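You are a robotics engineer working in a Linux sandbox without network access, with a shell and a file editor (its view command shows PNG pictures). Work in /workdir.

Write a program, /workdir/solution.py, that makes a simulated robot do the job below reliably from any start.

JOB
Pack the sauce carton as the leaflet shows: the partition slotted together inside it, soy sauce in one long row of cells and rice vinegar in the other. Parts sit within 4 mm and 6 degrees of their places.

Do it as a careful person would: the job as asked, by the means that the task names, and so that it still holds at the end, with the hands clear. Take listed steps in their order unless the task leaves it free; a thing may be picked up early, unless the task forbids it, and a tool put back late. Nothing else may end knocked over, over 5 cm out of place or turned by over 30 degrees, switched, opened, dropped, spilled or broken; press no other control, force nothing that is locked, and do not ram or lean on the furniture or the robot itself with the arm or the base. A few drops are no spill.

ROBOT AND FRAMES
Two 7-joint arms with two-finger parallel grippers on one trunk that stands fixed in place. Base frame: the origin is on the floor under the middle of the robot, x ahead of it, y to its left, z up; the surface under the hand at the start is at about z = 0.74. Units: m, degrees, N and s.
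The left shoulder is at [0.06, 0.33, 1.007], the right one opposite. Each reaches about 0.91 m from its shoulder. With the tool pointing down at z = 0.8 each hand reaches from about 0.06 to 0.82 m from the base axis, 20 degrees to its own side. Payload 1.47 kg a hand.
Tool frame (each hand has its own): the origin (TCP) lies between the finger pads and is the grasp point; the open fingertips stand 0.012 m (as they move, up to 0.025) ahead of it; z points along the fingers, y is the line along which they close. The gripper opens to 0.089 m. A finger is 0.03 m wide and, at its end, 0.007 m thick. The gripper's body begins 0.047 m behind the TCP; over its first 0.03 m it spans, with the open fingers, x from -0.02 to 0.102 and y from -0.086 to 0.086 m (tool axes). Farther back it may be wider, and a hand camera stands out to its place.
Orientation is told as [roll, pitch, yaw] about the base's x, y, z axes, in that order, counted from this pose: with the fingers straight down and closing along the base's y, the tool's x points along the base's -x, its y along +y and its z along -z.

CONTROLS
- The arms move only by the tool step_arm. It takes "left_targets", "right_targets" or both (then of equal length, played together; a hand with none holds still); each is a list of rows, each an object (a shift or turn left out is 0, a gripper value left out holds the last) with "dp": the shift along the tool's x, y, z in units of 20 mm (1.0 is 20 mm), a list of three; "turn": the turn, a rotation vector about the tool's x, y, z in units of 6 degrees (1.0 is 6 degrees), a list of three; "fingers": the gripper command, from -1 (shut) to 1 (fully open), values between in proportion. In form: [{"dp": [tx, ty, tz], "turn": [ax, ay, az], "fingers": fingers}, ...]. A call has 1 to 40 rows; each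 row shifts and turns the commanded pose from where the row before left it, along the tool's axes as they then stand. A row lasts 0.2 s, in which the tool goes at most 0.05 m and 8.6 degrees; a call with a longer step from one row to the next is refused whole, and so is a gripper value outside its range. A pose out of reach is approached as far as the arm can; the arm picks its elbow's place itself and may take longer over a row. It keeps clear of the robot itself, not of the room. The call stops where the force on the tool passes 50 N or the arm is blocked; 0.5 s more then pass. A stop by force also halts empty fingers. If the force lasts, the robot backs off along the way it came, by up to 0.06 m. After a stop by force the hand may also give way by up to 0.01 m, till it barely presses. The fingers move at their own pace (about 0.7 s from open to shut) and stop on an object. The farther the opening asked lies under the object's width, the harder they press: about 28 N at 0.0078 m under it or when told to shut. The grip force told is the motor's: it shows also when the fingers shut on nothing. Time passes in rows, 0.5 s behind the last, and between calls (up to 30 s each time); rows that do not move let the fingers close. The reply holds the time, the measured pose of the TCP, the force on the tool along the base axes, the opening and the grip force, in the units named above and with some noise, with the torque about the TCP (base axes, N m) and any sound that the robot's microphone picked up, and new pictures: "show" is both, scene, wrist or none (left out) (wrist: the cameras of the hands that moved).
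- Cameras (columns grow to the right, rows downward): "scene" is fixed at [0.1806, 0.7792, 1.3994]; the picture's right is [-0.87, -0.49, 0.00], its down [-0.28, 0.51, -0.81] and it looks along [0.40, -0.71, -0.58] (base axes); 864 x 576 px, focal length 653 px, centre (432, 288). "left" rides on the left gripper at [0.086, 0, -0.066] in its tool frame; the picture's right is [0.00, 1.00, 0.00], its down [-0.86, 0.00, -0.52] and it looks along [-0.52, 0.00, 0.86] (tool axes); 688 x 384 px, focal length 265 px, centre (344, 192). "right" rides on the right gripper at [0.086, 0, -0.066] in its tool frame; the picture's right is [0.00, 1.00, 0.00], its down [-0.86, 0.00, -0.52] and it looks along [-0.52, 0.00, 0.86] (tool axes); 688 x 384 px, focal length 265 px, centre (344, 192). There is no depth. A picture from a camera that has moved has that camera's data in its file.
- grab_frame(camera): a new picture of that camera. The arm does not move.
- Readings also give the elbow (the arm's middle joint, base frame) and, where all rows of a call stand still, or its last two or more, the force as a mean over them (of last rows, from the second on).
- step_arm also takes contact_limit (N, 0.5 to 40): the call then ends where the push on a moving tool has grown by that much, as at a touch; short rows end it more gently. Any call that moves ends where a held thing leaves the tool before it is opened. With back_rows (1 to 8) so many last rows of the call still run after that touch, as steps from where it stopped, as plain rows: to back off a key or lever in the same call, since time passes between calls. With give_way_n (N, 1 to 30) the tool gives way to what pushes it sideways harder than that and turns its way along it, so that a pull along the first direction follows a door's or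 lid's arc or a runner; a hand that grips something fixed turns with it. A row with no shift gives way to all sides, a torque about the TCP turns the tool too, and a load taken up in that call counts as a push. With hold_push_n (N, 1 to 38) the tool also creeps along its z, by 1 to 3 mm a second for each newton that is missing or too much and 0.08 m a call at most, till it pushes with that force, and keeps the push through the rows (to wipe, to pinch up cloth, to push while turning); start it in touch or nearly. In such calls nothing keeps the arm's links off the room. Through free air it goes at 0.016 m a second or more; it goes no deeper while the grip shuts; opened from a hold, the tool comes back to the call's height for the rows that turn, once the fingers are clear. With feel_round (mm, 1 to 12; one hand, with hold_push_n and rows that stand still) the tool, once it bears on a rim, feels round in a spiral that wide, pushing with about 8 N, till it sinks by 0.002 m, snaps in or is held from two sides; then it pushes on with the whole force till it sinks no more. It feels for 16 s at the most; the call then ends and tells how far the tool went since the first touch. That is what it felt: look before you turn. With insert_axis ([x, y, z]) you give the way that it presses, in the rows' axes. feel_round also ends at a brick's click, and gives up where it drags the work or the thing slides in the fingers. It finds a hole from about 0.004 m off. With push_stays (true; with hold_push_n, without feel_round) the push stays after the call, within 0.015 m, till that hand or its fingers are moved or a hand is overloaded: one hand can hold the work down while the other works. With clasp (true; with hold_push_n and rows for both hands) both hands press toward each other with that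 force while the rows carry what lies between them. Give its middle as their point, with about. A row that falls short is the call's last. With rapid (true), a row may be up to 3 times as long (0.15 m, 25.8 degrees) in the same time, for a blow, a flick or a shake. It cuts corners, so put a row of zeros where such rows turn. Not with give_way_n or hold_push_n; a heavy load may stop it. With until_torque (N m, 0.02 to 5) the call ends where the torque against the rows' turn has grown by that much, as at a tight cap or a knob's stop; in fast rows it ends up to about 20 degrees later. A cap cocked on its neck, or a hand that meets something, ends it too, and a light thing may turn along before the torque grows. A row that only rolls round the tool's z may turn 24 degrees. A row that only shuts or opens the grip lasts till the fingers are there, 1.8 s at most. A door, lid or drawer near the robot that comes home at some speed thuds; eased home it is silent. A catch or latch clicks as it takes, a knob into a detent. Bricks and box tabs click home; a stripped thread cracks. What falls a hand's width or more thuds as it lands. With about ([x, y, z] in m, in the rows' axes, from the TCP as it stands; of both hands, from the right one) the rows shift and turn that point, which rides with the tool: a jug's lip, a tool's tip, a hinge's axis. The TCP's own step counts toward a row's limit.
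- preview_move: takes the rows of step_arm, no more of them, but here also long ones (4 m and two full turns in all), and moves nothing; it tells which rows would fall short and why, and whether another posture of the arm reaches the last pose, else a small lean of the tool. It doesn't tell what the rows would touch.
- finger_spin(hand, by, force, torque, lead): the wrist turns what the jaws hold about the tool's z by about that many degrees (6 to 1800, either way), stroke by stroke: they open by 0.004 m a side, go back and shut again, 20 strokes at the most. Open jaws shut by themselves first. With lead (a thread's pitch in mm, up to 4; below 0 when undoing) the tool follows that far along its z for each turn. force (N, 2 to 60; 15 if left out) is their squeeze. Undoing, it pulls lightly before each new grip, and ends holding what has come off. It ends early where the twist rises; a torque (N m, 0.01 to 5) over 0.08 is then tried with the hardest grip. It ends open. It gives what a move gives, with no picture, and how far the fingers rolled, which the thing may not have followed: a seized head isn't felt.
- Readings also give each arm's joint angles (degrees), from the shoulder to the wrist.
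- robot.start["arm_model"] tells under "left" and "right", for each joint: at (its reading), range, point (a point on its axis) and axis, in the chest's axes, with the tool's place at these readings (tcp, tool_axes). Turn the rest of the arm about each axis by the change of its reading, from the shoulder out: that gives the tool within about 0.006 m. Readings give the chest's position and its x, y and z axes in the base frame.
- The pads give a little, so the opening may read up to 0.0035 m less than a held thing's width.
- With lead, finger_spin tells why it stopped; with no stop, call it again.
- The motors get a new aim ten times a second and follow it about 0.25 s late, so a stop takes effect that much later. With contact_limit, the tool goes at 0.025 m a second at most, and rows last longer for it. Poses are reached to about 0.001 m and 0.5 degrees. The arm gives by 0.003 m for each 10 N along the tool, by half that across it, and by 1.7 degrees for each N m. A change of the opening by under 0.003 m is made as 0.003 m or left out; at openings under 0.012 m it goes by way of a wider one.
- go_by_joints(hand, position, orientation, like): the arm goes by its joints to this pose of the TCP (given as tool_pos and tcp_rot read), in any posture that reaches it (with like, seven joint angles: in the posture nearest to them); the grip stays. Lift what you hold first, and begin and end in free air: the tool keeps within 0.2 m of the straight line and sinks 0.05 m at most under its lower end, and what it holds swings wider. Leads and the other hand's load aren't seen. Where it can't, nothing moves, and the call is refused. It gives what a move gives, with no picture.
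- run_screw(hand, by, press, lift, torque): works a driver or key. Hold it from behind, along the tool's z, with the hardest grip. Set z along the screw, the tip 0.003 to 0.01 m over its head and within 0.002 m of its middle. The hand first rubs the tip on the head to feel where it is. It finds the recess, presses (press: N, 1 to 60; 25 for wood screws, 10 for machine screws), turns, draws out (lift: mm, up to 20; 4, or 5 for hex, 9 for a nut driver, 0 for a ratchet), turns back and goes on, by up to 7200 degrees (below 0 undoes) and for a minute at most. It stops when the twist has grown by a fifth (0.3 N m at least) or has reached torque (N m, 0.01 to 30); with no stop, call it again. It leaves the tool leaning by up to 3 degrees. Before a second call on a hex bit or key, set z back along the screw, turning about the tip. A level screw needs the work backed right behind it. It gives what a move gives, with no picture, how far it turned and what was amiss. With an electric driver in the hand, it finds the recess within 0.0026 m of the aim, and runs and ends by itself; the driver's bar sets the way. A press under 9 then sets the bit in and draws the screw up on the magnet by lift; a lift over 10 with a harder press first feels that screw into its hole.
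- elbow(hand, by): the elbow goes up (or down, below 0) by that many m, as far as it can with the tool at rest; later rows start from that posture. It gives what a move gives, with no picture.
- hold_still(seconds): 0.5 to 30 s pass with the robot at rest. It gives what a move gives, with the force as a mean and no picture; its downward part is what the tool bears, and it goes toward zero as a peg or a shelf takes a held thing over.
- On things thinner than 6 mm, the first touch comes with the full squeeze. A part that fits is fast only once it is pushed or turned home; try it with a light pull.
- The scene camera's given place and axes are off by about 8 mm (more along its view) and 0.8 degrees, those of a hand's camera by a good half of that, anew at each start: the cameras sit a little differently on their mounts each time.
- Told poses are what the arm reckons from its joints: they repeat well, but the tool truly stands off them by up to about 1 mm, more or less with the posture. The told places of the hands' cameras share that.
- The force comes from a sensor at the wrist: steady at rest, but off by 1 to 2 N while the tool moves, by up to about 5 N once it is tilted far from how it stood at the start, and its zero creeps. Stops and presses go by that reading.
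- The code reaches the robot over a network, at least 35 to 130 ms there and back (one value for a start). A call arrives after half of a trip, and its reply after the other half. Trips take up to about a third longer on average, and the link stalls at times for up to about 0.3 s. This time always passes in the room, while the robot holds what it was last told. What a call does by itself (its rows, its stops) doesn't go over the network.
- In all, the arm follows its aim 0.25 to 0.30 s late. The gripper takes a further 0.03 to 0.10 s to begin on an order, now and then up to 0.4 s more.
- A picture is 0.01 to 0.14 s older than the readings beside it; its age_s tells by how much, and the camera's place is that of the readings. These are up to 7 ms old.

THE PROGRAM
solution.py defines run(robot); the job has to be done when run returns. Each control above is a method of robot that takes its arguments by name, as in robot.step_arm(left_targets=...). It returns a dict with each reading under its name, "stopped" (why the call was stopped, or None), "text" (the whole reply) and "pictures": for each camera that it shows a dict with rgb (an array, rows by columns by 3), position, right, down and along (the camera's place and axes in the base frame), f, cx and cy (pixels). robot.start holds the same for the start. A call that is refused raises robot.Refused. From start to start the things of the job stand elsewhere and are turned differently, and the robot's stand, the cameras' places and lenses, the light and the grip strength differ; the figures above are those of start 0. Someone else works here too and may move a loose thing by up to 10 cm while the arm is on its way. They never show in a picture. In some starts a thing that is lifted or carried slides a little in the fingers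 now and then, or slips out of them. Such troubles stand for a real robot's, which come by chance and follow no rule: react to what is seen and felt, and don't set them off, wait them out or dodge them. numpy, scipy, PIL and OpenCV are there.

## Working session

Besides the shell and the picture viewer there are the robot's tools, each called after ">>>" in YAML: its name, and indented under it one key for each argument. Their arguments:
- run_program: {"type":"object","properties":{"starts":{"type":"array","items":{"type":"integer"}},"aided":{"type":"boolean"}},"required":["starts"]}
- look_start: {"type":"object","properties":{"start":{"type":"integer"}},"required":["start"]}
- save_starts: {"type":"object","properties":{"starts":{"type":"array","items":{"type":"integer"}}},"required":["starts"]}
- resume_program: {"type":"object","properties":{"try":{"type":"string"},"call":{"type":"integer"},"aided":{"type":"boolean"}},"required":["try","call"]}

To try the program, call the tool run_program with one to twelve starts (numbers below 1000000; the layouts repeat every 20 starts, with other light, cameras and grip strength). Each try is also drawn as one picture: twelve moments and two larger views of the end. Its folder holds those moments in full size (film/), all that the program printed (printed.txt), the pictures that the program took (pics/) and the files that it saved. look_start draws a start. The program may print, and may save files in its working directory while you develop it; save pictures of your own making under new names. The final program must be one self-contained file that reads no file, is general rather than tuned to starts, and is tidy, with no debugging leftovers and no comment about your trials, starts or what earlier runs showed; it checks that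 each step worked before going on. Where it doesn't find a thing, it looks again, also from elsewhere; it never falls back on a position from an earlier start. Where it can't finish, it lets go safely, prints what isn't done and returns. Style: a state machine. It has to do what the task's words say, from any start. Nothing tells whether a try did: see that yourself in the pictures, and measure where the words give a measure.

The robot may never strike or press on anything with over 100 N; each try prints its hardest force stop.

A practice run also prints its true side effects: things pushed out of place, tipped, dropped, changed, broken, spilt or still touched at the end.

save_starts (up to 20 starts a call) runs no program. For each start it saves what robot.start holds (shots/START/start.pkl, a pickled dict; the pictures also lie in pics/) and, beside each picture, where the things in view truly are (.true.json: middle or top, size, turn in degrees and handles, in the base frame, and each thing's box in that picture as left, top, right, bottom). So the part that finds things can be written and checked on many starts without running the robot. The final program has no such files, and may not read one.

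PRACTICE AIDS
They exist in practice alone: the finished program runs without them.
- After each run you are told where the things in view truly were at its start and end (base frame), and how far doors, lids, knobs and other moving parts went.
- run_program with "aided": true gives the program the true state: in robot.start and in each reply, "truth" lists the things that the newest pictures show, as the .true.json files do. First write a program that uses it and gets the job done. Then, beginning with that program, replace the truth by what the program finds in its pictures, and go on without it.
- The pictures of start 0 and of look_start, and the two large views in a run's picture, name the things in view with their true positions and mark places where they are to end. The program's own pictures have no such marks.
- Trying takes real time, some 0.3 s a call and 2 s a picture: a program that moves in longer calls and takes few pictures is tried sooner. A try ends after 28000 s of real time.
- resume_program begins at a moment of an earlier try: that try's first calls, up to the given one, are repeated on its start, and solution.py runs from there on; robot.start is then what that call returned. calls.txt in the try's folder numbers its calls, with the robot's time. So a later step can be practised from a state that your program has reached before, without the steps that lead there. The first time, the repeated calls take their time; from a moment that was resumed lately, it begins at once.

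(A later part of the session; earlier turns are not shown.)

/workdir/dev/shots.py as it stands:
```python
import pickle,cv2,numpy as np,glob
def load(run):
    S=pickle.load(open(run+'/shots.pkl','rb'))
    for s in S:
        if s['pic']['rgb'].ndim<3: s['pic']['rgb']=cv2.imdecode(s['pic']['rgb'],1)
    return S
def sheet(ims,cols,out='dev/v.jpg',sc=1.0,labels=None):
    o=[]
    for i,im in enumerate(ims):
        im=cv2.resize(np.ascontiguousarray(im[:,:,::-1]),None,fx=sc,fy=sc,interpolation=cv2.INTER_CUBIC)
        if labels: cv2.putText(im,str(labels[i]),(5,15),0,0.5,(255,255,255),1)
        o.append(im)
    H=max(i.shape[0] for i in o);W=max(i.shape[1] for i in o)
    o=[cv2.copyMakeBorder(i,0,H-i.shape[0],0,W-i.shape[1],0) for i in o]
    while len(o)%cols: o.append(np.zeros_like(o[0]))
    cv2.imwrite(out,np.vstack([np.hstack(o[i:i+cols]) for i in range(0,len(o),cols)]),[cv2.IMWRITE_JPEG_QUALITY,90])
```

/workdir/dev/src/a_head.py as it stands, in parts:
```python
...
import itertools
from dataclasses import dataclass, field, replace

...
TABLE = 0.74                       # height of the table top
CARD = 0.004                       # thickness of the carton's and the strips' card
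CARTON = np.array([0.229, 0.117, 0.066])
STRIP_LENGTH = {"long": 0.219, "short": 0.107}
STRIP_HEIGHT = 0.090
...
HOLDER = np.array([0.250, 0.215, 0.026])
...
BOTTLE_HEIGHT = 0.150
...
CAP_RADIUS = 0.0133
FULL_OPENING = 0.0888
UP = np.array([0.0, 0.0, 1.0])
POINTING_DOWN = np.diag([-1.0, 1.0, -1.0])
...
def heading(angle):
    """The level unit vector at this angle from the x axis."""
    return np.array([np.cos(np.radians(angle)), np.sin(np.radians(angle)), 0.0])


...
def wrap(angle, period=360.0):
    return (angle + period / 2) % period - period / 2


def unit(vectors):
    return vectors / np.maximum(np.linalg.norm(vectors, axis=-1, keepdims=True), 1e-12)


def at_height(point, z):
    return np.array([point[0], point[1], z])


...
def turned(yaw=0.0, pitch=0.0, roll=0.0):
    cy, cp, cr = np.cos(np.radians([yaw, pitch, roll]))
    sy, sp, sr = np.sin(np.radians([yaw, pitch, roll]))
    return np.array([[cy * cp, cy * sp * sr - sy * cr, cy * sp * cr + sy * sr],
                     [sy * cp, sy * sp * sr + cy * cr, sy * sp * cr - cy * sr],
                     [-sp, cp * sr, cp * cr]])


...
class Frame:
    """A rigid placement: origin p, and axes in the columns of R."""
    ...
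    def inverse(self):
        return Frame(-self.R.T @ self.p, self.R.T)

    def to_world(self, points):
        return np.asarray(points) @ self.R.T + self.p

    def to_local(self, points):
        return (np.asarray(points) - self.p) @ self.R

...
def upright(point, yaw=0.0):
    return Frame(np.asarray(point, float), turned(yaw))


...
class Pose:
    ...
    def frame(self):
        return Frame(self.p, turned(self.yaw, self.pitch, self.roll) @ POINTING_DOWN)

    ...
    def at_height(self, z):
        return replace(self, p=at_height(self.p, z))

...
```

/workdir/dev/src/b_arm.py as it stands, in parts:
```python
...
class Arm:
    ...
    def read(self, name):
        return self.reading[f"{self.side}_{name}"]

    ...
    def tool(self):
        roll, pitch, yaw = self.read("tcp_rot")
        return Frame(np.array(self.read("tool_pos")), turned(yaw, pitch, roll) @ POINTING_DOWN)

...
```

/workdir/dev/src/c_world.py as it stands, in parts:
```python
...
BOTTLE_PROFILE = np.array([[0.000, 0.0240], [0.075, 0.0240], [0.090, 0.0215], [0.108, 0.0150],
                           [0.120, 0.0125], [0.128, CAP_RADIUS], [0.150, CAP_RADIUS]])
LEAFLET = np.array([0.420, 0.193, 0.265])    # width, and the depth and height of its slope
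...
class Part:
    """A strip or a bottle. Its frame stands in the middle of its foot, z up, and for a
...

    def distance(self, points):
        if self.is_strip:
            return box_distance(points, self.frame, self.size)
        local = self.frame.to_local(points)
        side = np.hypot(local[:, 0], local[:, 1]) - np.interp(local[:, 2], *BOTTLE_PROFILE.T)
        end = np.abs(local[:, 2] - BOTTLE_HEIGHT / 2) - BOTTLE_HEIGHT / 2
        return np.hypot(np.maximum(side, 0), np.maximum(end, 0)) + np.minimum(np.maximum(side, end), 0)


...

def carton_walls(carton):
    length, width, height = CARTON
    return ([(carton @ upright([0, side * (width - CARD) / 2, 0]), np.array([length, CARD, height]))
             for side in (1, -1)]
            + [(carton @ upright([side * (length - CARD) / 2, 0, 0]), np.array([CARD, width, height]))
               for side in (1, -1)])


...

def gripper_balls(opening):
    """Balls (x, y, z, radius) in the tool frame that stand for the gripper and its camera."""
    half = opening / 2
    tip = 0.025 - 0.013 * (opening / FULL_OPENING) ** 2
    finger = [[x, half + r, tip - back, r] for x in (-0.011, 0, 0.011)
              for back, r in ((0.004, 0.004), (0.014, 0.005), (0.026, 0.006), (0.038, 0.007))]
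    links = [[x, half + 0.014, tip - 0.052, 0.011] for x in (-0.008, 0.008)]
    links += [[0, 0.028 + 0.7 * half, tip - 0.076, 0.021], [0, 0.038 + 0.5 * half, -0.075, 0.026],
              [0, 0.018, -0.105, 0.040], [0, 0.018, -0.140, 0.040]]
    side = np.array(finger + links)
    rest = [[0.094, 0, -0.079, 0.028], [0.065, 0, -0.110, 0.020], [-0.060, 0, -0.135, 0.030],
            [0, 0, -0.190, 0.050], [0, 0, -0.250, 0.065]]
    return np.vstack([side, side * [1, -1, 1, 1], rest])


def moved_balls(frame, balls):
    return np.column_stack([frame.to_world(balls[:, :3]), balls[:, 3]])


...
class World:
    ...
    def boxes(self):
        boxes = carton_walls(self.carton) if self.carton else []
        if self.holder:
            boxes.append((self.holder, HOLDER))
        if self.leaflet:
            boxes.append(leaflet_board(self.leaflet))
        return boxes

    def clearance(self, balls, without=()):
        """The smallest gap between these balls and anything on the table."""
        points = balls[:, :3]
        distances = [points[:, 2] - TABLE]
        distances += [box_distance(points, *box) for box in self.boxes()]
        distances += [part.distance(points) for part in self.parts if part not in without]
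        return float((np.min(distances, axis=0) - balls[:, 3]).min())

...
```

View /workdir/dev/v.jpg

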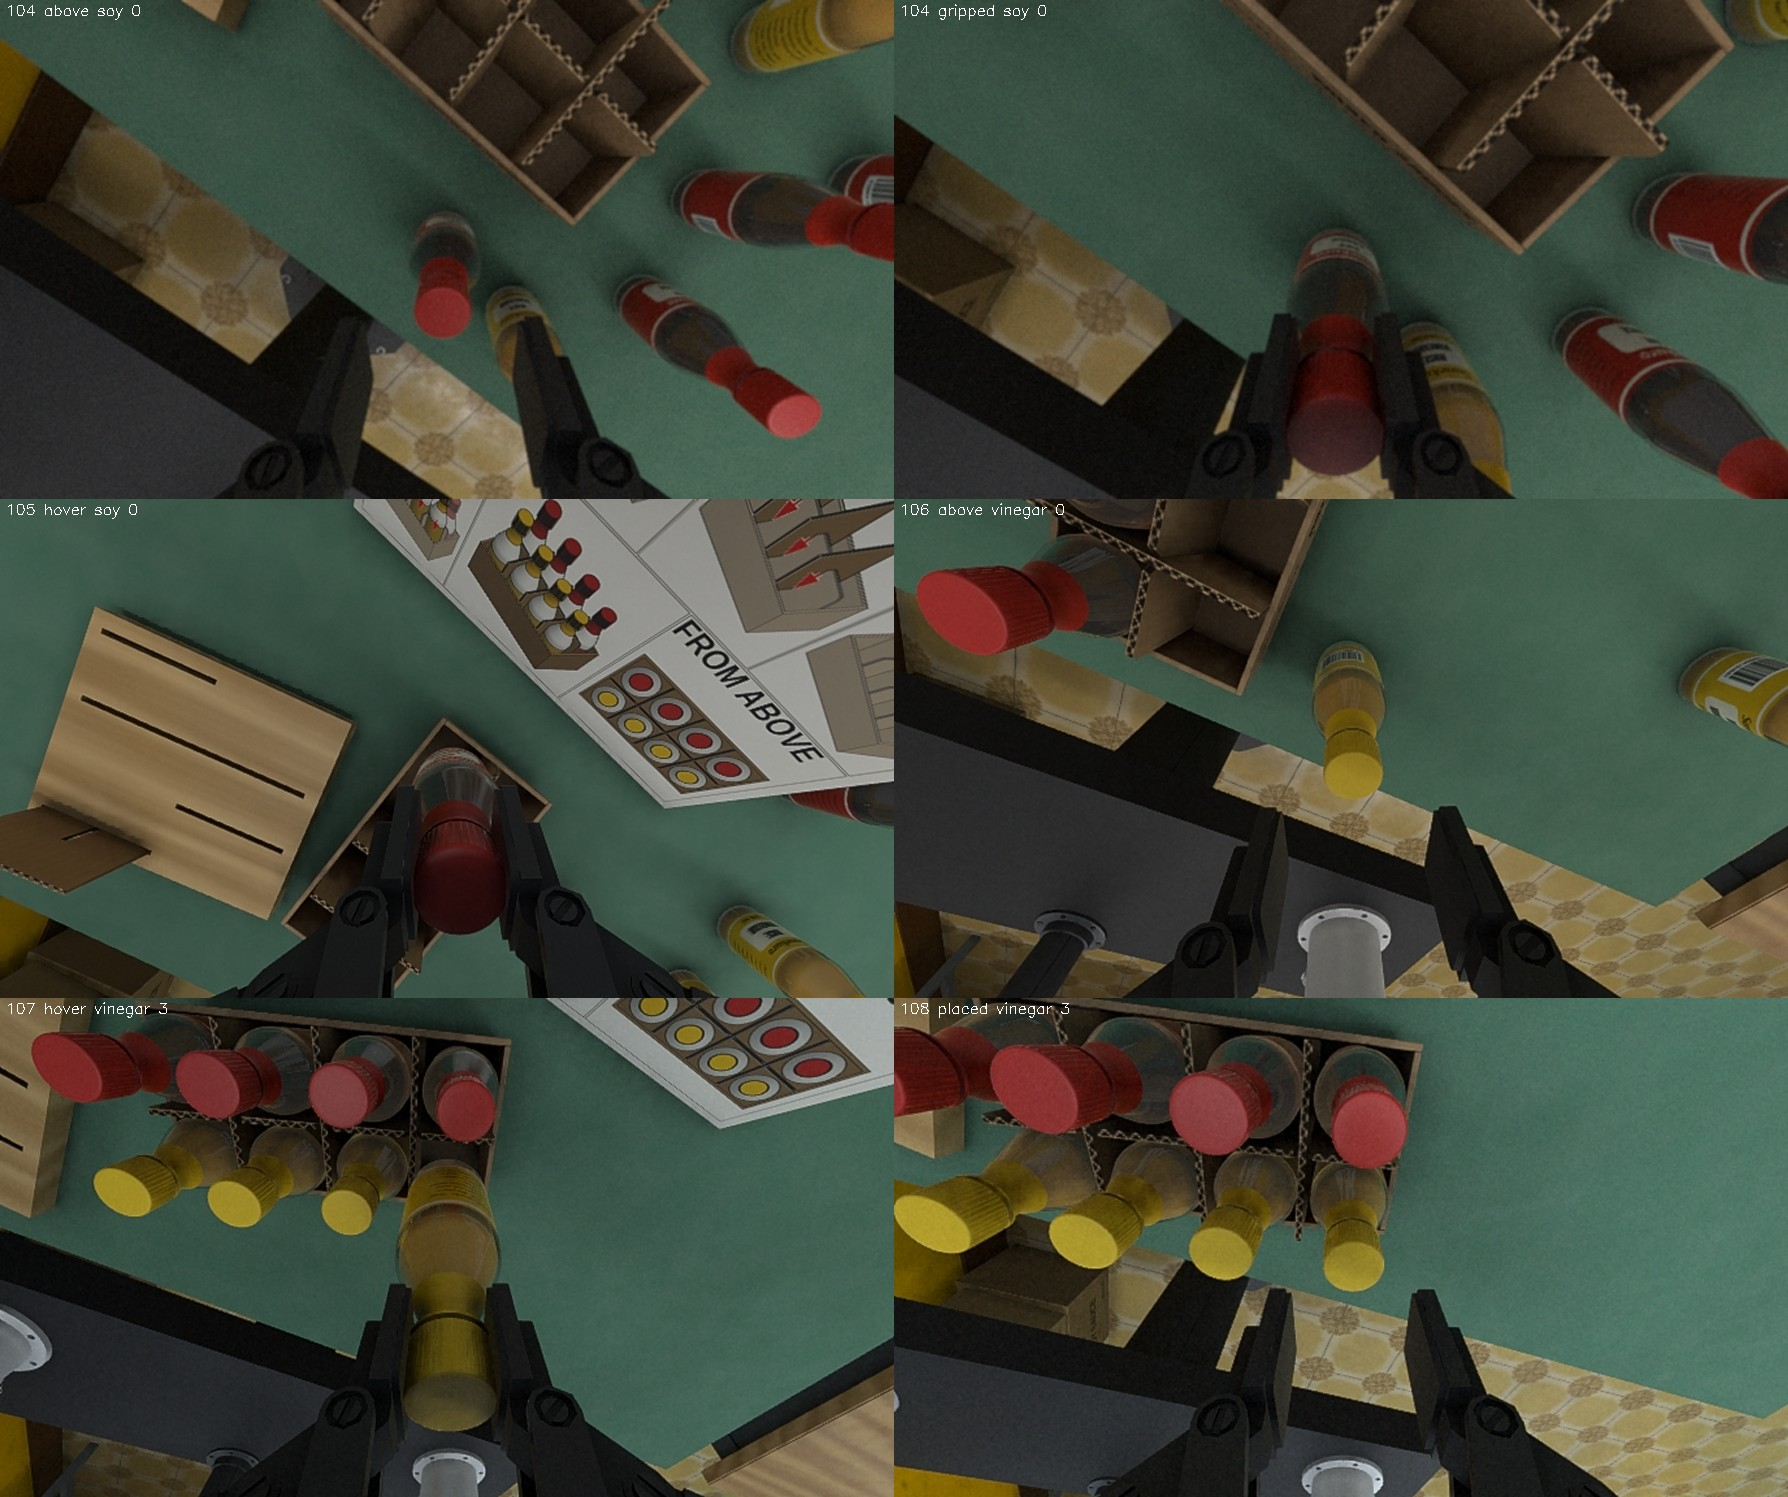

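```bash
cd /workdir; cat > /tmp/a.py <<'E'
import sys,pickle,json,glob; sys.path.insert(0,'dev')
from shots import *
exec(open('dev/src/a_head.py').read())
S=load('runs/014_start104'); M=[]
print({k:v for k,v in S[5]['pic'].items() if k!='rgb'})
for s in S:
    if s['cam']=='scene': continue
    p=s['pic']; C=Frame(np.array(p['position']),np.array([p['right'],p['down'],p['along']]).T); m=Frame(s['p'],s['R']).inverse()@C; M.append(np.r_[m.p,m.R.ravel()])
print(np.round(np.median(M,0),5),np.round(np.std(M,0),5))
# colours
out={}
def add(k,rgb): out.setdefault(k,[]).append(rgb)
for n in range(40):
    st=pickle.load(open(f'shots/{n}/start.pkl','rb'))
    for cam in ('left','right'):
        p=st['pictures'][cam]; T=json.load(open(glob.glob(f'shots/{n}/pics/*{cam}.true.json')[0]))['things']
        def col(P,r=1):
            d=np.array(P)-p['position']; z=d@p['along']; u=int(p['cx']+p['f']*(d@p['right'])/z); v=int(p['cy']+p['f']*(d@p['down'])/z)
            if z>0 and 5<u<683 and 5<v<225: return np.median(p['rgb'][v-r:v+r+1,u-r:u+r+1].reshape(-1,3),0)
        for t in T:
            c=np.array(t['centre'])
            k={'soy':'red','ric':'yellow','ope':'floor'}.get(t['name'][:3]) or ('holder' if 'holder' in t['name'] else None)
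            if k:
                v=col(c+[0,0,{'red':.075,'yellow':.075,'floor':.03,'holder':.013}[k]])
                if v is not None: add(k,v)
        im=p['rgb'].reshape(-1,3).astype(float); g=im[(im[:,1]>im[:,0]*1.15)&(im[:,1]>30)]
        if len(g)>5000: add('table',np.median(g,0))
for k,v in out.items():
    v=np.array(v,np.float32); h=cv2.cvtColor(v[None]/255,cv2.COLOR_RGB2HSV)[0]; h[:,0]=(h[:,0]+60)%360-60
    print(k,len(v),'H',np.percentile(h[:,0],[0,5,50,95,100]).round(),'S',np.percentile(h[:,1],[0,5,50,95,100]).round(2),'V',np.percentile(h[:,2],[0,5,50,95,100]).round(2))
E
python /tmp/a.py
```

```text
{'position': array([0.5876, 0.0746, 1.0558]), 'right': array([ 6.121e-01, -7.907e-01,  6.000e-04]), 'down': array([-0.776 , -0.6005,  0.1928]), 'along': array([-0.1521, -0.1184, -0.9812]), 'f': 264.7, 'cx': 344.0, 'cy': 192.0, 'age_s': 0.024}
[ 8.6370e-02  7.7000e-04 -6.6150e-02 -6.5000e-04 -8.5539e-01 -5.1800e-01
  1.0000e+00 -7.9000e-04  3.2000e-04 -8.0000e-04 -5.1800e-01  8.5533e-01] [5.40e-04 7.50e-04 3.40e-04 8.30e-04 6.20e-04 1.03e-03 4.00e-05 9.90e-04
 1.03e-03 1.17e-03 1.03e-03 6.20e-04]
red 79 H [-1.  0.  2.  4. 14.] S [0.52 0.58 0.69 0.73 0.76] V [0.33 0.49 0.62 0.73 0.78]
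holder 35 H [32. 32. 34. 38. 42.] S [0.33 0.4  0.45 0.52 0.55] V [0.24 0.27 0.37 0.46 0.51]
table 80 H [128. 132. 147. 159. 163.] S [0.23 0.27 0.31 0.34 0.37] V [0.29 0.31 0.37 0.46 0.52]
floor 55 H [25. 29. 32. 37. 40.] S [0.26 0.31 0.38 0.46 0.48] V [0.26 0.31 0.39 0.5  0.54]
yellow 75 H [43. 45. 49. 53. 54.] S [0.62 0.67 0.75 0.79 0.87] V [0.61 0.64 0.77 0.93 0.99]
```

```bash
cd /workdir; cat > /tmp/a.py <<'E'
import sys,pickle,json,glob; sys.path.insert(0,'dev')
from shots import *
exec(open('dev/src/a_head.py').read())
np.set_printoptions(suppress=True,linewidth=150)
def rel(p,tool):
    C=Frame(np.array(p['position']),np.array([p['right'],p['down'],p['along']]).T); m=tool.inverse()@C
    N=np.array([[0,-.8554,-.518],[1,0,0],[0,-.518,.8554]])
    return np.r_[m.p*1e3,Rotation.from_matrix(N.T@m.R).as_rotvec(degrees=True)]
for cam in ('left','right'):
    M=[]
    for n in range(40):
        st=pickle.load(open(f'shots/{n}/start.pkl','rb')); r,pp,y=st[cam+'_tcp_rot']
        M.append(rel(st['pictures'][cam],Frame(np.array(st[cam+'_tool_pos']),turned(y,pp,r)@POINTING_DOWN)))
    print(cam,np.mean(M,0).round(2),np.std(M,0).round(2))
S=load('runs/014_start104')
for s in S[1:40:2]: print(s['cam'],s['tag'],rel(s['pic'],Frame(s['p'],s['R'])).round(2))
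E
python /tmp/a.py
```

```text
left [ 86.49  -0.13 -65.85   0.06   0.01   0.02] [0.6  0.57 0.21 0.05 0.06 0.06]
right [ 86.28   0.05 -66.2    0.06   0.01   0.01] [0.71 0.75 0.29 0.05 0.05 0.05]
right survey [ 87.     0.95 -65.9    0.03   0.1    0.11]
right survey [ 86.4    0.93 -66.27  -0.1    0.04   0.11]
right carton [ 85.93   1.16 -66.2   -0.02   0.02   0.06]
left survey [ 85.59  -0.26 -66.21   0.09   0.11   0.03]
left survey [ 85.81  -0.41 -66.39  -0.03   0.1   -0.03]
left carton [ 85.13   0.05 -65.64  -0.01   0.06   0.06]
left holder [ 85.95  -0.82 -66.41   0.07   0.09  -0.08]
left above long [ 85.92   0.75 -65.85   0.15  -0.01   0.07]
left lifted long [ 86.36   0.32 -65.6    0.14   0.08   0.09]
left down long [ 86.38   0.97 -65.75   0.11   0.01   0.05]
left free long [ 86.28   0.97 -65.75   0.11   0.02   0.08]
left above short [ 86.29   0.95 -65.55   0.01   0.01   0.06]
left lifted short [ 86.27   0.78 -65.85   0.13   0.04   0.11]
left entry short [ 85.42  -0.   -65.45  -0.03   0.04   0.12]
left above short [ 87.56  -0.56 -66.16   0.09  -0.06  -0.06]
left lifted short [ 86.57  -0.73 -66.2    0.03  -0.13   0.05]
left entry short [ 85.73  -0.26 -65.9    0.     0.03   0.04]
left above short [ 86.86  -1.07 -66.05   0.07  -0.1   -0.07]
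left lifted short [ 86.99  -1.01 -65.84   0.01  -0.02  -0.03]
left entry short [ 86.     0.1  -66.2   -0.    -0.01   0.1 ]
```

```bash
cd /workdir; cat > dev/src/d_view.py <<'E'
# ----------------------------------------------------------------------------------
# Pictures
# ----------------------------------------------------------------------------------
CAMERA = Frame(np.array([0.0863, 0.0, -0.066]),
               Rotation.from_matrix([[0, -0.8549, -0.5188], [1, 0, 0], [0, -0.5188, 0.8549]]).as_matrix())
IDENTITY = upright([0, 0, 0])


def ramp(values, zero, one):
    return np.clip((values - zero) / (one - zero), 0, 1)


def pick_pixels(image, pixels, outside=0.0):
    """The image's values at these (column, row) places, of any array shape."""
    flat = pixels.reshape(-1, 2)
    values = ndimage.map_coordinates(image, flat[:, ::-1].T, order=1, cval=outside)
    return values.reshape(pixels.shape[:-1])


class View:
    """A picture of a hand's camera. `mount` is what the camera's told place is off by."""

    def __init__(self, picture, opening, mount):
        self.rgb, self.opening, self.mount = picture["rgb"], opening, mount
        self.focal, self.centre = picture["f"], np.array([picture["cx"], picture["cy"]]) - 0.5
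        axes = np.column_stack([picture["right"], picture["down"], picture["along"]])
        self.told = Frame(np.array(picture["position"], float), Rotation.from_matrix(axes).as_matrix())
        self.tool = self.told @ CAMERA.inverse()

    @property
    def camera(self):
        return self.told @ self.mount

    def project(self, points):
        local = self.camera.to_local(points)
        return self.centre + self.focal * local[..., :2] / np.maximum(local[..., 2:], 0.01)

    @cached_property
    def cues(self):
        """Per pixel: brightness in three senses, and how well it fits each known colour."""
        rgb = self.rgb.astype(np.float32) / 255
        hue, saturation, value = cv2.split(cv2.cvtColor(cv2.GaussianBlur(rgb, (0, 0), 0.8), cv2.COLOR_RGB2HSV))
        hue = wrap(hue - 90) + 90
        lit = ramp(value, 0.08, 0.14)
        table = ramp(hue, 75, 100) * ramp(hue, 210, 190) * ramp(saturation, 0.08, 0.14) * lit
        return {
            "grey": rgb.mean(axis=2),
            "tan": rgb[..., 0],
            "warm": rgb[..., 0] - 0.8 * rgb[..., 2],
            "table": table,
            "card": ramp(hue, 12, 20) * ramp(hue, 52, 44) * ramp(saturation, 0.15, 0.24)
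                    * ramp(saturation, 0.72, 0.60) * lit,
            "soy": ramp(np.abs(hue), 22, 14) * ramp(saturation, 0.30, 0.45) * lit,
            "vinegar": ramp(np.abs(hue - 50), 16, 10) * ramp(saturation, 0.50, 0.62) * lit,
            "paper": ramp(saturation, 0.22, 0.14) * ramp(value, 0.25, 0.35),
        }

    def free_sight(self, hulls=(), height=TABLE):
        """1 where a point at this height is hidden neither by the gripper nor by one of
        the hulls (the corners of convex things), else 0."""
        mask = np.ones(self.rgb.shape[:2], np.float32)
        corners = [self.tool.to_world(hull) for hull in gripper_hulls(self.opening)]
        corners += [np.maximum(hull, [-9, -9, height]) for hull in hulls if hull[:, 2].max() > height + 0.003]
        for hull in corners:
            if self.camera.to_local(hull)[:, 2].max() > 0.02:
                pixels = np.clip(self.project(hull), -5000, 5000).astype(np.int32)
                cv2.fillConvexPoly(mask, cv2.convexHull(pixels), 0)
        return cv2.erode(mask, np.ones((7, 7)), borderType=cv2.BORDER_CONSTANT, borderValue=0)


def gripper_hulls(opening):
    """The fingers and their links as convex bodies in the tool frame."""
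    half, tip = opening / 2, fingertip(opening)
    finger = [(x, half + y, tip - back) for x in (-0.016, 0.016)
              for y, back in ((0, 0), (0.008, 0), (0.016, 0.035), (0.026, 0.045), (0.026, 0.06), (0, 0.06))]
    link = [(x, y, z) for x in (-0.02, 0.02) for y, z in
            ((half + 0.002, tip - 0.05), (half + 0.026, tip - 0.05), (0.058 + half / 2, -0.075), (0.008, -0.075))]
    return [np.array(hull) * [1, side, 1] for hull in (finger, link) for side in (1, -1)]


E
sed -i 's/^from dataclasses import dataclass, field, replace/from dataclasses import dataclass, field, replace\nfrom functools import cached_property/' dev/src/a_head.py
python - <<'E'
s=open('/workdir/dev/src/c_world.py').read()
s=s.replace('''def gripper_balls(opening):''','''def fingertip(opening):
    """How far the fingertips stand ahead of the tool point."""
    return 0.025 - 0.013 * (opening / FULL_OPENING) ** 2


def gripper_balls(opening):''').replace('''    half = opening / 2
    tip = 0.025 - 0.013 * (opening / FULL_OPENING) ** 2
''','''    half, tip = opening / 2, fingertip(opening)
''')
open('/workdir/dev/src/c_world.py','w').write(s)
E
cat > dev/env.py <<'E'
import sys,pickle,json,glob,time,os
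sys.path.insert(0,'/workdir/dev')
from shots import *
_parts=sorted(glob.glob('/workdir/dev/src/*.py'))
open('/tmp/built.py','w').write(''.join(open(f).read() for f in _parts))
sys.path.insert(0,'/tmp')
from built import *
np.set_printoptions(suppress=True,linewidth=170)
def tframe(t): return upright(np.array(t['centre'])-t['size'][2]/2*UP,t['yaw'])
def tfind(T,name): return [t for t in T if name in t['name']]
RUNS=['runs/007_start1','runs/007_start2']+[f'runs/014_start{n}' for n in range(103,111)]
E
cat > /tmp/a.py <<'E'
exec(open('dev/env.py').read())
S=load('runs/014_start106'); ims=[]
for tag in ('holder','above soy','above short','entry short'):
    s=[s for s in S if s['tag']==tag][0]; v=View(s['pic'],s['w'],IDENTITY); im=(np.clip((v.rgb/255.)**0.5,0,1)*255).astype(np.uint8)
    m=v.free_sight(); im[(m==0)&(cv2.dilate(m,np.ones((3,3)))>0)]=(255,0,0)
    for b in gripper_balls(s['w']):
        l=v.camera.to_local(v.tool.to_world(b[:3]))
        if l[2]>0.03: cv2.circle(im,tuple(v.project(v.tool.to_world(b[:3])).astype(int)),int(v.focal*b[3]/l[2]),(0,255,255),1)
    ims.append(im)
sheet(ims,2,sc=1.2)
E
python /tmp/a.py
```

```text
(no output)
```

View /workdir/dev/v.jpg

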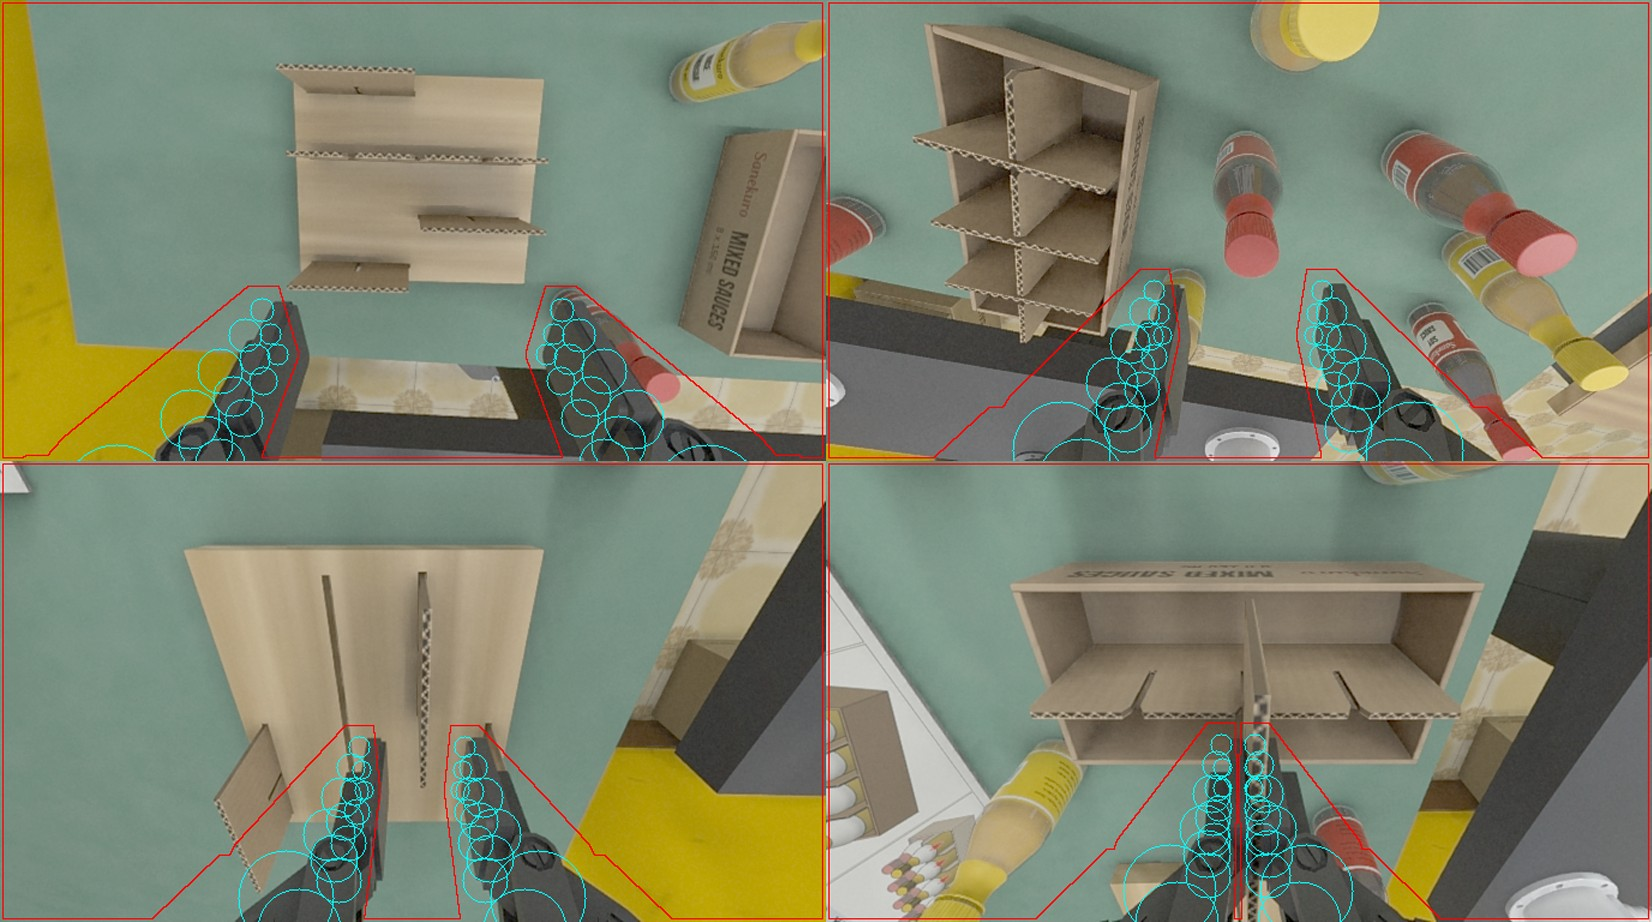

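```bash
cd /workdir; python - <<'E'
s=open('dev/src/d_view.py').read()
s=s[:s.index("    def free_sight")]+'''    def free_sight(self, hulls=(), height=TABLE):
        """1 where a point at this height is hidden neither by the gripper nor by one of
        the hulls (the corners of convex things), else 0."""
        mask = np.ones(self.rgb.shape[:2], np.float32)
        for *centre, radius in moved_balls(self.tool, gripper_balls(self.opening)):
            depth = self.camera.to_local(centre)[2]
            if depth > 1.5 * radius:
                pixel = self.project(np.array(centre)).astype(int)
                cv2.circle(mask, tuple(pixel), int(1.3 * self.focal * radius / depth), 0, -1)
        for hull in hulls:
            if hull[:, 2].max() > height + 0.003 and self.camera.to_local(hull)[:, 2].max() > 0.02:
                pixels = np.clip(self.project(np.maximum(hull, [-9, -9, height])), -5000, 5000)
                cv2.fillConvexPoly(mask, cv2.convexHull(pixels.astype(np.int32)), 0)
        return cv2.erode(mask, np.ones((7, 7)), borderType=cv2.BORDER_CONSTANT, borderValue=0)


# ----------------------------------------------------------------------------------
# Fitting the outline of a known shape to pictures
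# ----------------------------------------------------------------------------------
@dataclass(frozen=True, eq=False)
class Outline:
    """Short pieces of line on a thing, in its own frame, anticlockwise from above.

    With a width, each is the middle of a band that is brighter in `cue` than what lies
    beside it (or, if `rough`, more patterned); without, an edge that is brighter inside.
    """
    points: np.ndarray
    steps: np.ndarray
    cue: str
    width: float = 0.0
    rough: bool = False


def outline_through(corners, spacing, closed=True, **looks):
    corners = np.array(corners, float)
    points, steps = [], []
    for a, b in list(zip(corners, np.roll(corners, -1, axis=0)))[:None if closed else -1]:
        count = max(1, round(np.linalg.norm(b - a) / spacing))
        points += [a + (k + 0.5) / count * (b - a) for k in range(count)]
        steps += [(b - a) / count] * count
    return Outline(np.array(points), np.array(steps), **looks)


def rectangle(length, width, z):
    return [(x * length / 2, y * width / 2, z) for x, y in ((1, 1), (-1, 1), (-1, -1), (1, -1))]


RIM = outline_through(rectangle(*CARTON[:2] - CARD, CARTON[2]), 0.009, cue="tan", width=CARD)
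HOLDER_TOP = outline_through(rectangle(*HOLDER), 0.012, cue="warm")
CAP_TOP = outline_through([CAP_RADIUS * heading(a) + BOTTLE_HEIGHT * UP for a in range(0, 360, 15)], 1, cue="warm")
LEAFLET_EDGE = outline_through([(x * LEAFLET[0] / 2, up * LEAFLET[1], up * LEAFLET[2])
                                for x, up in ((1, 1), (-1, 1), (-1, 0), (1, 0))], 0.02, cue="grey")
STRIP_TOP = {kind: outline_through([(x * length / 2, 0, STRIP_HEIGHT) for x in (-1, 1)], 0.011, closed=False,
                                   cue="tan", width=0.9 * CARD, rough=True)
             for kind, length in STRIP_LENGTH.items()}


class Scan:
    """How well one picture shows the outline at each sideways offset from where a
    frame puts it: one row of `response` for each visible piece."""

    STEP = 0.5

    def __init__(self, view, outline, frame, sight, reach):
        points, steps = frame.to_world(outline.points), outline.steps @ frame.R.T
        pixels = view.project(points)
        along = view.project(points + steps / 2) - view.project(points - steps / 2)
        seen = (pick_pixels(sight, pixels) > 0.5) & (view.camera.to_local(points)[:, 2] > 0.03)
        self.view, self.points, self.pixels = view, outline.points[seen], pixels[seen]
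        self.normals = unit(along[seen]) @ np.array([[0.0, 1.0], [-1.0, 0.0]])
        outer = points[seen] + outline.width / 2 * unit(np.cross(steps[seen], UP))
        half = np.abs(self.across(view.project(outer) - self.pixels))[:, None]
        self.offsets = np.arange(-reach, reach + 0.1, self.STEP)
        spread = np.linspace(-0.45, 0.45, 13 if outline.rough else 5)[:, None] * along[seen, None]

        def profile(offsets):
            places = self.pixels[:, None, None] + spread[:, None] + offsets[..., None, None] * self.normals[:, None, None]
            values = pick_pixels(view.cues[outline.cue], places)
            return np.abs(np.diff(values, axis=2)).mean(axis=2) if outline.rough else values.mean(axis=2)

        def fall(offsets):
            return np.maximum(profile(offsets - 0.8) - profile(offsets + 0.8), 0)

        def rise(offsets):
            return np.maximum(profile(offsets + 0.8) - profile(offsets - 0.8), 0)

        if outline.rough:
            inside = sum(profile(self.offsets + k * half) for k in (-0.6, 0, 0.6)) / 3
            beside = np.maximum(*(profile(self.offsets + k * (1.5 * half + 1)) for k in (-1, 1)))
            strength = np.maximum(inside - beside, 0)
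        elif outline.width:
            strength = np.sqrt(rise(self.offsets - half) * fall(self.offsets + half))
        else:
            strength = fall(self.offsets + half)
        self.response = strength / (0.06 * np.median(view.cues["grey"][::8, ::8]))

    def across(self, shifts):
        return (shifts * self.normals).sum(axis=-1)

    def offsets_at(self, frame):
        return self.across(self.view.project(frame.to_world(self.points)) - self.pixels)

    def peaks(self):
        """The best offset of each piece, and a weight that is 0 where nothing shows."""
        rows = np.arange(len(self.response))
        best = np.clip(self.response.argmax(axis=1), 1, len(self.offsets) - 2)
        left, top, right = (self.response[rows, best + k] for k in (-1, 0, 1))
        shift = (right - left) / np.maximum(2 * (2 * top - left - right), 1e-9)
        weights = ramp(top, 0.4, 1.2) * (top >= np.maximum(left, right))
        return self.offsets[best] + self.STEP * np.clip(shift, -1, 1), weights


def nudged(frame, change):
    """An upright frame moved by (x, y) in mm along its own axes, and turned by degrees."""
    return frame @ upright([change[0] / 1000, change[1] / 1000, 0], change[2])


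@dataclass
class Fit:
    frame: Frame
    seen: int           # pieces of the outline in sight
    support: float      # the share of them that the pictures bear out
    doubt: np.ndarray   # how loosely that fixes x, y (mm) and yaw (degrees)


def fit_outline(views, outline, frame, hulls=(), window=(6, 6, 3)):
    """Place an upright thing near `frame`, within the window (mm, mm, degrees)."""
    height = frame.to_world(outline.points)[:, 2].min()
    sights = [view.free_sight(hulls, height) for view in views]
    window = np.array(window, float)

    def scans(reach):
        found = [Scan(view, outline, frame, sight, reach) for view, sight in zip(views, sights)]
        return [scan for scan in found if len(scan.points)]

    def slopes(scan):
        return np.column_stack([scan.offsets_at(nudged(frame, step)) for step in np.eye(3)])

    near = scans(0.0)
    if not near:
        return Fit(frame, 0, 0.0, np.full(3, np.inf))
    gains = np.vstack([slopes(scan) for scan in near])
    counts = np.clip(np.ceil(window * np.abs(gains).max(axis=0) / 1.5), 0, 9).astype(int)
    tried = np.array(list(itertools.product(*(np.arange(-n, n + 1) * w / max(n, 1) for n, w in zip(counts, window)))))
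    reach = min(np.ceil(np.abs(gains @ tried.T).max()) + 1, 45)
    response = np.tanh(np.vstack([scan.response for scan in scans(reach)]) / 1.5)
    response = ndimage.maximum_filter1d(response, 3, axis=1)
    columns = np.clip(np.rint((gains @ tried.T + reach) / Scan.STEP), 0, response.shape[1] - 1).astype(int)
    scores = np.take_along_axis(response, columns, axis=1).mean(axis=0)
    frame = nudged(frame, tried[np.argmax(scores - 0.02 * np.linalg.norm(tried / np.maximum(window, 1e-3), axis=1))])

    for reach in (3.5, 2.0):
        near = scans(reach)
        if not near:
            return Fit(frame, 0, 0.0, np.full(3, np.inf))
        gains = np.vstack([slopes(scan) for scan in near])
        offsets, weights = np.hstack([scan.peaks() for scan in near])
        change, trust = np.zeros(3), weights
        for scale in (2.0, 1.0, 0.6, 0.4):
            trust = weights / (1 + ((offsets - gains @ change) / scale) ** 2)
            information = gains.T @ (trust[:, None] * gains) + np.diag(1 / np.maximum(window, 1e-3) ** 2)
            change = np.linalg.solve(information, gains.T @ (trust * offsets))
        frame = nudged(frame, change)
    support = np.mean(weights * (np.abs(offsets - gains @ change) < 1.0))
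    return Fit(frame, len(offsets), support, np.sqrt(np.diag(np.linalg.inv(information))))


def calibrate(views, things, hulls):
    """Find what a camera's told place is off by, from its views of things (pairs of an
    outline and a rough frame). Sets the views' mount and returns it."""
    def unpack(values):
        mount = Frame(values[:3] / 1000, Rotation.from_rotvec(values[3:6], degrees=True).as_matrix())
        return mount, [nudged(frame, change) for (_, frame), change in zip(things, values[6:].reshape(-1, 3))]

    def misfit(values):
        mount, frames = unpack(values)
        for view in views:
            view.mount = mount
        rows = [weights * (scan.offsets_at(frames[index]) - offsets) for index, scan, offsets, weights in marks]
        return np.concatenate(rows + [0.3 * values[:6] / [5, 5, 5, 0.5, 0.5, 0.5]])

    marks = []
    for (index, (outline, frame)), view in itertools.product(enumerate(things), views):
        fit = fit_outline([view], outline, frame, hulls, (14, 14, 3))
        if fit.seen >= 25 and fit.support > 0.4:
            scan = Scan(view, outline, fit.frame, view.free_sight(hulls, fit.frame.to_world(outline.points)[0, 2]), 4)
            marks.append((index, scan, *scan.peaks()))
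    values = np.zeros(6 + 3 * len(things))
    for reach in (3, 2):
        values = least_squares(misfit, values, loss="soft_l1", f_scale=0.3).x
        misfit(values)
        frames = unpack(values)[1]
        scans = [(index, Scan(scan.view, things[index][0], frames[index],
                              scan.view.free_sight(hulls, frames[index].to_world(scan.points)[0, 2]), reach))
                 for index, scan, *_ in marks]
        marks = [(index, scan, *scan.peaks()) for index, scan in scans]
    result = least_squares(misfit, values, loss="cauchy", f_scale=0.3)
    misfit(result.x)
    return unpack(result.x)[0], result


'''
open('dev/src/d_view.py','w').write(s)
s=open('dev/src/c_world.py').read()
s=s.replace('''    def distance(self, points):
        if self.is_strip:''','''    def hulls(self):
        """The corners of convex bodies that together stand for its shape."""
        if self.is_strip:
            return [box_corners(self.frame, self.size)]
        rings = [[r * heading(a) + z * UP for a in range(0, 360, 30)] for z, r in BOTTLE_PROFILE]
        return [self.frame.to_world(np.vstack(piece)) for piece in (rings[:4], rings[3:])]

    def distance(self, points):
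        if self.is_strip:''')
s=s.replace('''def carton_walls(carton):''','''def box_corners(foot, size):
    return foot.to_world(size * np.array(list(itertools.product((-0.5, 0.5), (-0.5, 0.5), (0, 1)))))


def carton_walls(carton):''')
s=s.replace('''    def clearance(self, balls''','''    def hulls(self, without=()):
        return ([box_corners(*box) for box in self.boxes()]
                + [hull for part in self.parts if part not in without for hull in part.hulls()])

    def clearance(self, balls''')
open('dev/src/c_world.py','w').write(s)
E
cat >> dev/env.py <<'E'
KIND={'long partition strip':'long','short partition strip':'short','soy sauce bottle':'soy','rice vinegar bottle':'vinegar'}
def tworld(*Ts):
    W=World()
    for T in Ts:
        for t in T:
            if 'carton' in t['name']: W.carton=tframe(t)
            elif 'holder' in t['name']: W.holder=tframe(t)
            elif 'leaflet' in t['name']: W.leaflet=upright(at_height(t['centre'],TABLE),t['yaw'])@upright([0,-0.0965,0])
            elif not any(np.linalg.norm(p.frame.p-tframe(t).p)<0.01 for p in W.parts): W.parts.append(Part(KIND[t['name']],tframe(t)))
    return W
def mvec(m): return np.r_[m.p*1e3,Rotation.from_matrix(m.R).as_rotvec(degrees=True)]
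def delta(a,b,per=180): return np.r_[a.to_local(b.p)[:2]*1e3,wrap(b.yaw-a.yaw,per)]
def draw(v,items,gamma=0.6):
    im=(np.clip((v.rgb/255.)**gamma,0,1)*255).astype(np.uint8); im=cv2.resize(im,None,fx=2,fy=2,interpolation=cv2.INTER_CUBIC)
    for pts,col in items:
        for u in v.project(pts):
            if np.abs(u).max()<3000: cv2.circle(im,tuple(np.rint(u*2+0.5).astype(int)),1,col,-1)
    return im
E
cat > /tmp/a.py <<'E'
exec(open('dev/env.py').read())
for run in RUNS:
  S=load(run); pre=[s for s in S if s['tag'] in('survey','carton','holder')]; W=tworld(*[s['truth'] for s in pre])
  for cam in ('left','right'):
    line=f'{run[-8:]} {cam:5}'
    for mode in ('cam','tool'):
        V=[View(s['pic'],s['w'],IDENTITY) for s in pre if s['cam']==cam]
        if mode=='tool':
            for v,s in zip(V,[s for s in pre if s['cam']==cam]): v.tool=Frame(s['p'],s['R']); v.told=v.tool@CAMERA
        t=time.time(); m,res=calibrate(V,[(RIM,W.carton),(HOLDER_TOP,W.holder)],W.hulls())
        r=res.fun[:-6]; r=r[r!=0]
        line+=f' | {mvec(m).round(2)} c {res.x[6:9].round(1)} n {len(r)} med {np.median(np.abs(r)):.3f}'
    print(line,round(time.time()-t,1))
E
python /tmp/a.py
```

```text
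7_start1 left  | [ 1.12  4.73 -5.24 -0.4   0.09 -0.04] c [ 0.3 -0.5  0.2] n 720 med 0.156 | [ 1.45  4.93 -5.35 -0.24  0.03 -0.05] c [-0.6  0.1  0.2] n 804 med 0.122 0.5
7_start1 right | [-3.41 -1.2  -1.53  0.11 -0.63 -0.02] c [0.3 0.6 0.4] n 484 med 0.136 | [-3.33 -2.02 -1.85  0.09 -0.65  0.04] c [-0.6 -0.2  0.3] n 482 med 0.102 0.3
7_start2 left  | [-0.18 -5.67  8.86 -0.63  0.09  0.03] c [-0.2  0.6 -0.2] n 766 med 0.105 | [ 0.27 -5.55  9.18 -0.48  0.01 -0.  ] c [ 0.3  0.2 -0.2] n 763 med 0.161 0.4
7_start2 right | [-4.87 -1.17 -0.05 -0.1  -0.24 -0.01] c [-1.3 -0.6 -0.2] n 475 med 0.091 | [-4.43 -1.52 -0.29 -0.03 -0.36 -0.1 ] c [ 0.1 -0.1 -0.2] n 475 med 0.115 0.3
start103 left  | [ 1.99  3.97 -4.35  0.46  0.43  0.4 ] c [-1.4 -0.2  0.4] n 787 med 0.150 | [ 2.26  3.34 -4.46  0.52  0.39  0.33] c [-0.3  0.1  0.5] n 735 med 0.119 0.4
start103 right | [ 2.87 -0.76 -3.21 -0.44 -0.45 -0.19] c [1.7 1.  0.4] n 509 med 0.134 | [ 2.92 -0.91 -3.43 -0.32 -0.5  -0.22] c [0.7 0.7 0.4] n 482 med 0.083 0.3
start104 left  | [-1.84 -1.8  -2.22 -0.13  0.09  0.13] c [-0.   0.7 -0.1] n 827 med 0.142 | [-2.43 -2.07 -1.83 -0.06  0.16 -0.04] c [0.  2.1 0.1] n 829 med 0.153 0.5
start104 right | [ 3.38 -4.52  0.78  0.45 -0.4   0.76] c [ 1.7  0.6 -0.2] n 522 med 0.115 | [ 2.72 -4.93  0.74  0.48 -0.29  0.81] c [ 0.4  0.4 -0.2] n 526 med 0.089 0.3
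start105 left  | [ 0.15  2.17  7.02 -0.27 -0.53  0.06] c [ 1.1 -0.9  0.3] n 843 med 0.124 | [ 0.46  1.62  7.32 -0.17 -0.58  0.11] c [ 0.3 -0.8  0.3] n 842 med 0.151 0.4
start105 right | [-2.8   2.38 -3.08  0.   -0.14  0.06] c [-0.   1.   0.4] n 553 med 0.102 | [-3.17  2.77 -2.69  0.1  -0.16  0.26] c [-0.4 -0.2  0.2] n 553 med 0.129 0.3
start106 left  | [-6.44 -0.36 -5.49  0.57  0.49  0.07] c [1.1 1.4 0.2] n 715 med 0.147 | [-6.19 -1.22 -5.03  0.56  0.43  0.09] c [0.8 1.2 0.3] n 717 med 0.116 0.4
start106 right | [-6.05 -3.83 -1.87 -0.16  0.19  0.47] c [-0.4  1.4  0.1] n 420 med 0.082 | [-5.62 -2.84 -1.91  0.13  0.08  0.46] c [-0.1  0.   0.2] n 421 med 0.066 0.2
start107 left  | [0.82 1.71 4.05 0.32 0.18 0.16] c [-1.3 -0.8 -0.6] n 749 med 0.105 | [1.05 1.22 4.12 0.35 0.13 0.16] c [-0.4 -0.8 -0.6] n 747 med 0.131 0.4
start107 right | [-1.23  1.61 -1.58 -0.22  0.29  0.06] c [ 0.9 -0.7 -0.5] n 524 med 0.138 | [-1.05  2.02 -1.71 -0.08  0.23  0.08] c [ 0.2  0.3 -0.6] n 519 med 0.108 0.3
start108 left  | [ 0.34 -1.35  0.2   0.17  0.15  0.26] c [ 0.7 -0.3  0.3] n 836 med 0.121 | [ 0.32 -1.52  0.35  0.26  0.19  0.16] c [0.2 0.  0.4] n 839 med 0.108 0.4
start108 right | [-4.83  0.66 -1.43 -0.13  0.46 -0.27] c [0.9 2.4 0.3] n 551 med 0.128 | [-4.84  0.11 -1.82 -0.17  0.41 -0.23] c [0.6 1.3 0.2] n 553 med 0.150 0.3
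start109 left  | [-0.02  0.08 -1.92  0.46 -0.42 -0.19] c [-0.5  0.1 -0.1] n 742 med 0.159 | [-1.1   0.86 -2.13  0.72 -0.23 -0.15] c [ 0.5 -0.5 -0.2] n 747 med 0.228 0.4
start109 right | [ 2.88 -1.19  2.41 -0.   -0.11 -0.32] c [0.9 0.3 0.1] n 483 med 0.116 | [ 2.46 -0.96  2.24  0.14 -0.03 -0.35] c [0.6 0.3 0.1] n 484 med 0.079 0.3
start110 left  | [-1.59 -0.83  7.04 -0.22 -0.07  0.49] c [ 0.6 -0.4  0.3] n 682 med 0.076 | [-1.64 -1.72  7.11 -0.23 -0.03  0.49] c [0.3 0.4 0.3] n 704 med 0.090 0.3
start110 right | [-1.05  1.6  -6.48 -0.09  0.09  0.21] c [1.  1.2 0.4] n 436 med 0.080 | [-0.49  1.39 -6.43 -0.05  0.    0.41] c [-0.1  0.4  0.2] n 361 med 0.093 0.2
```

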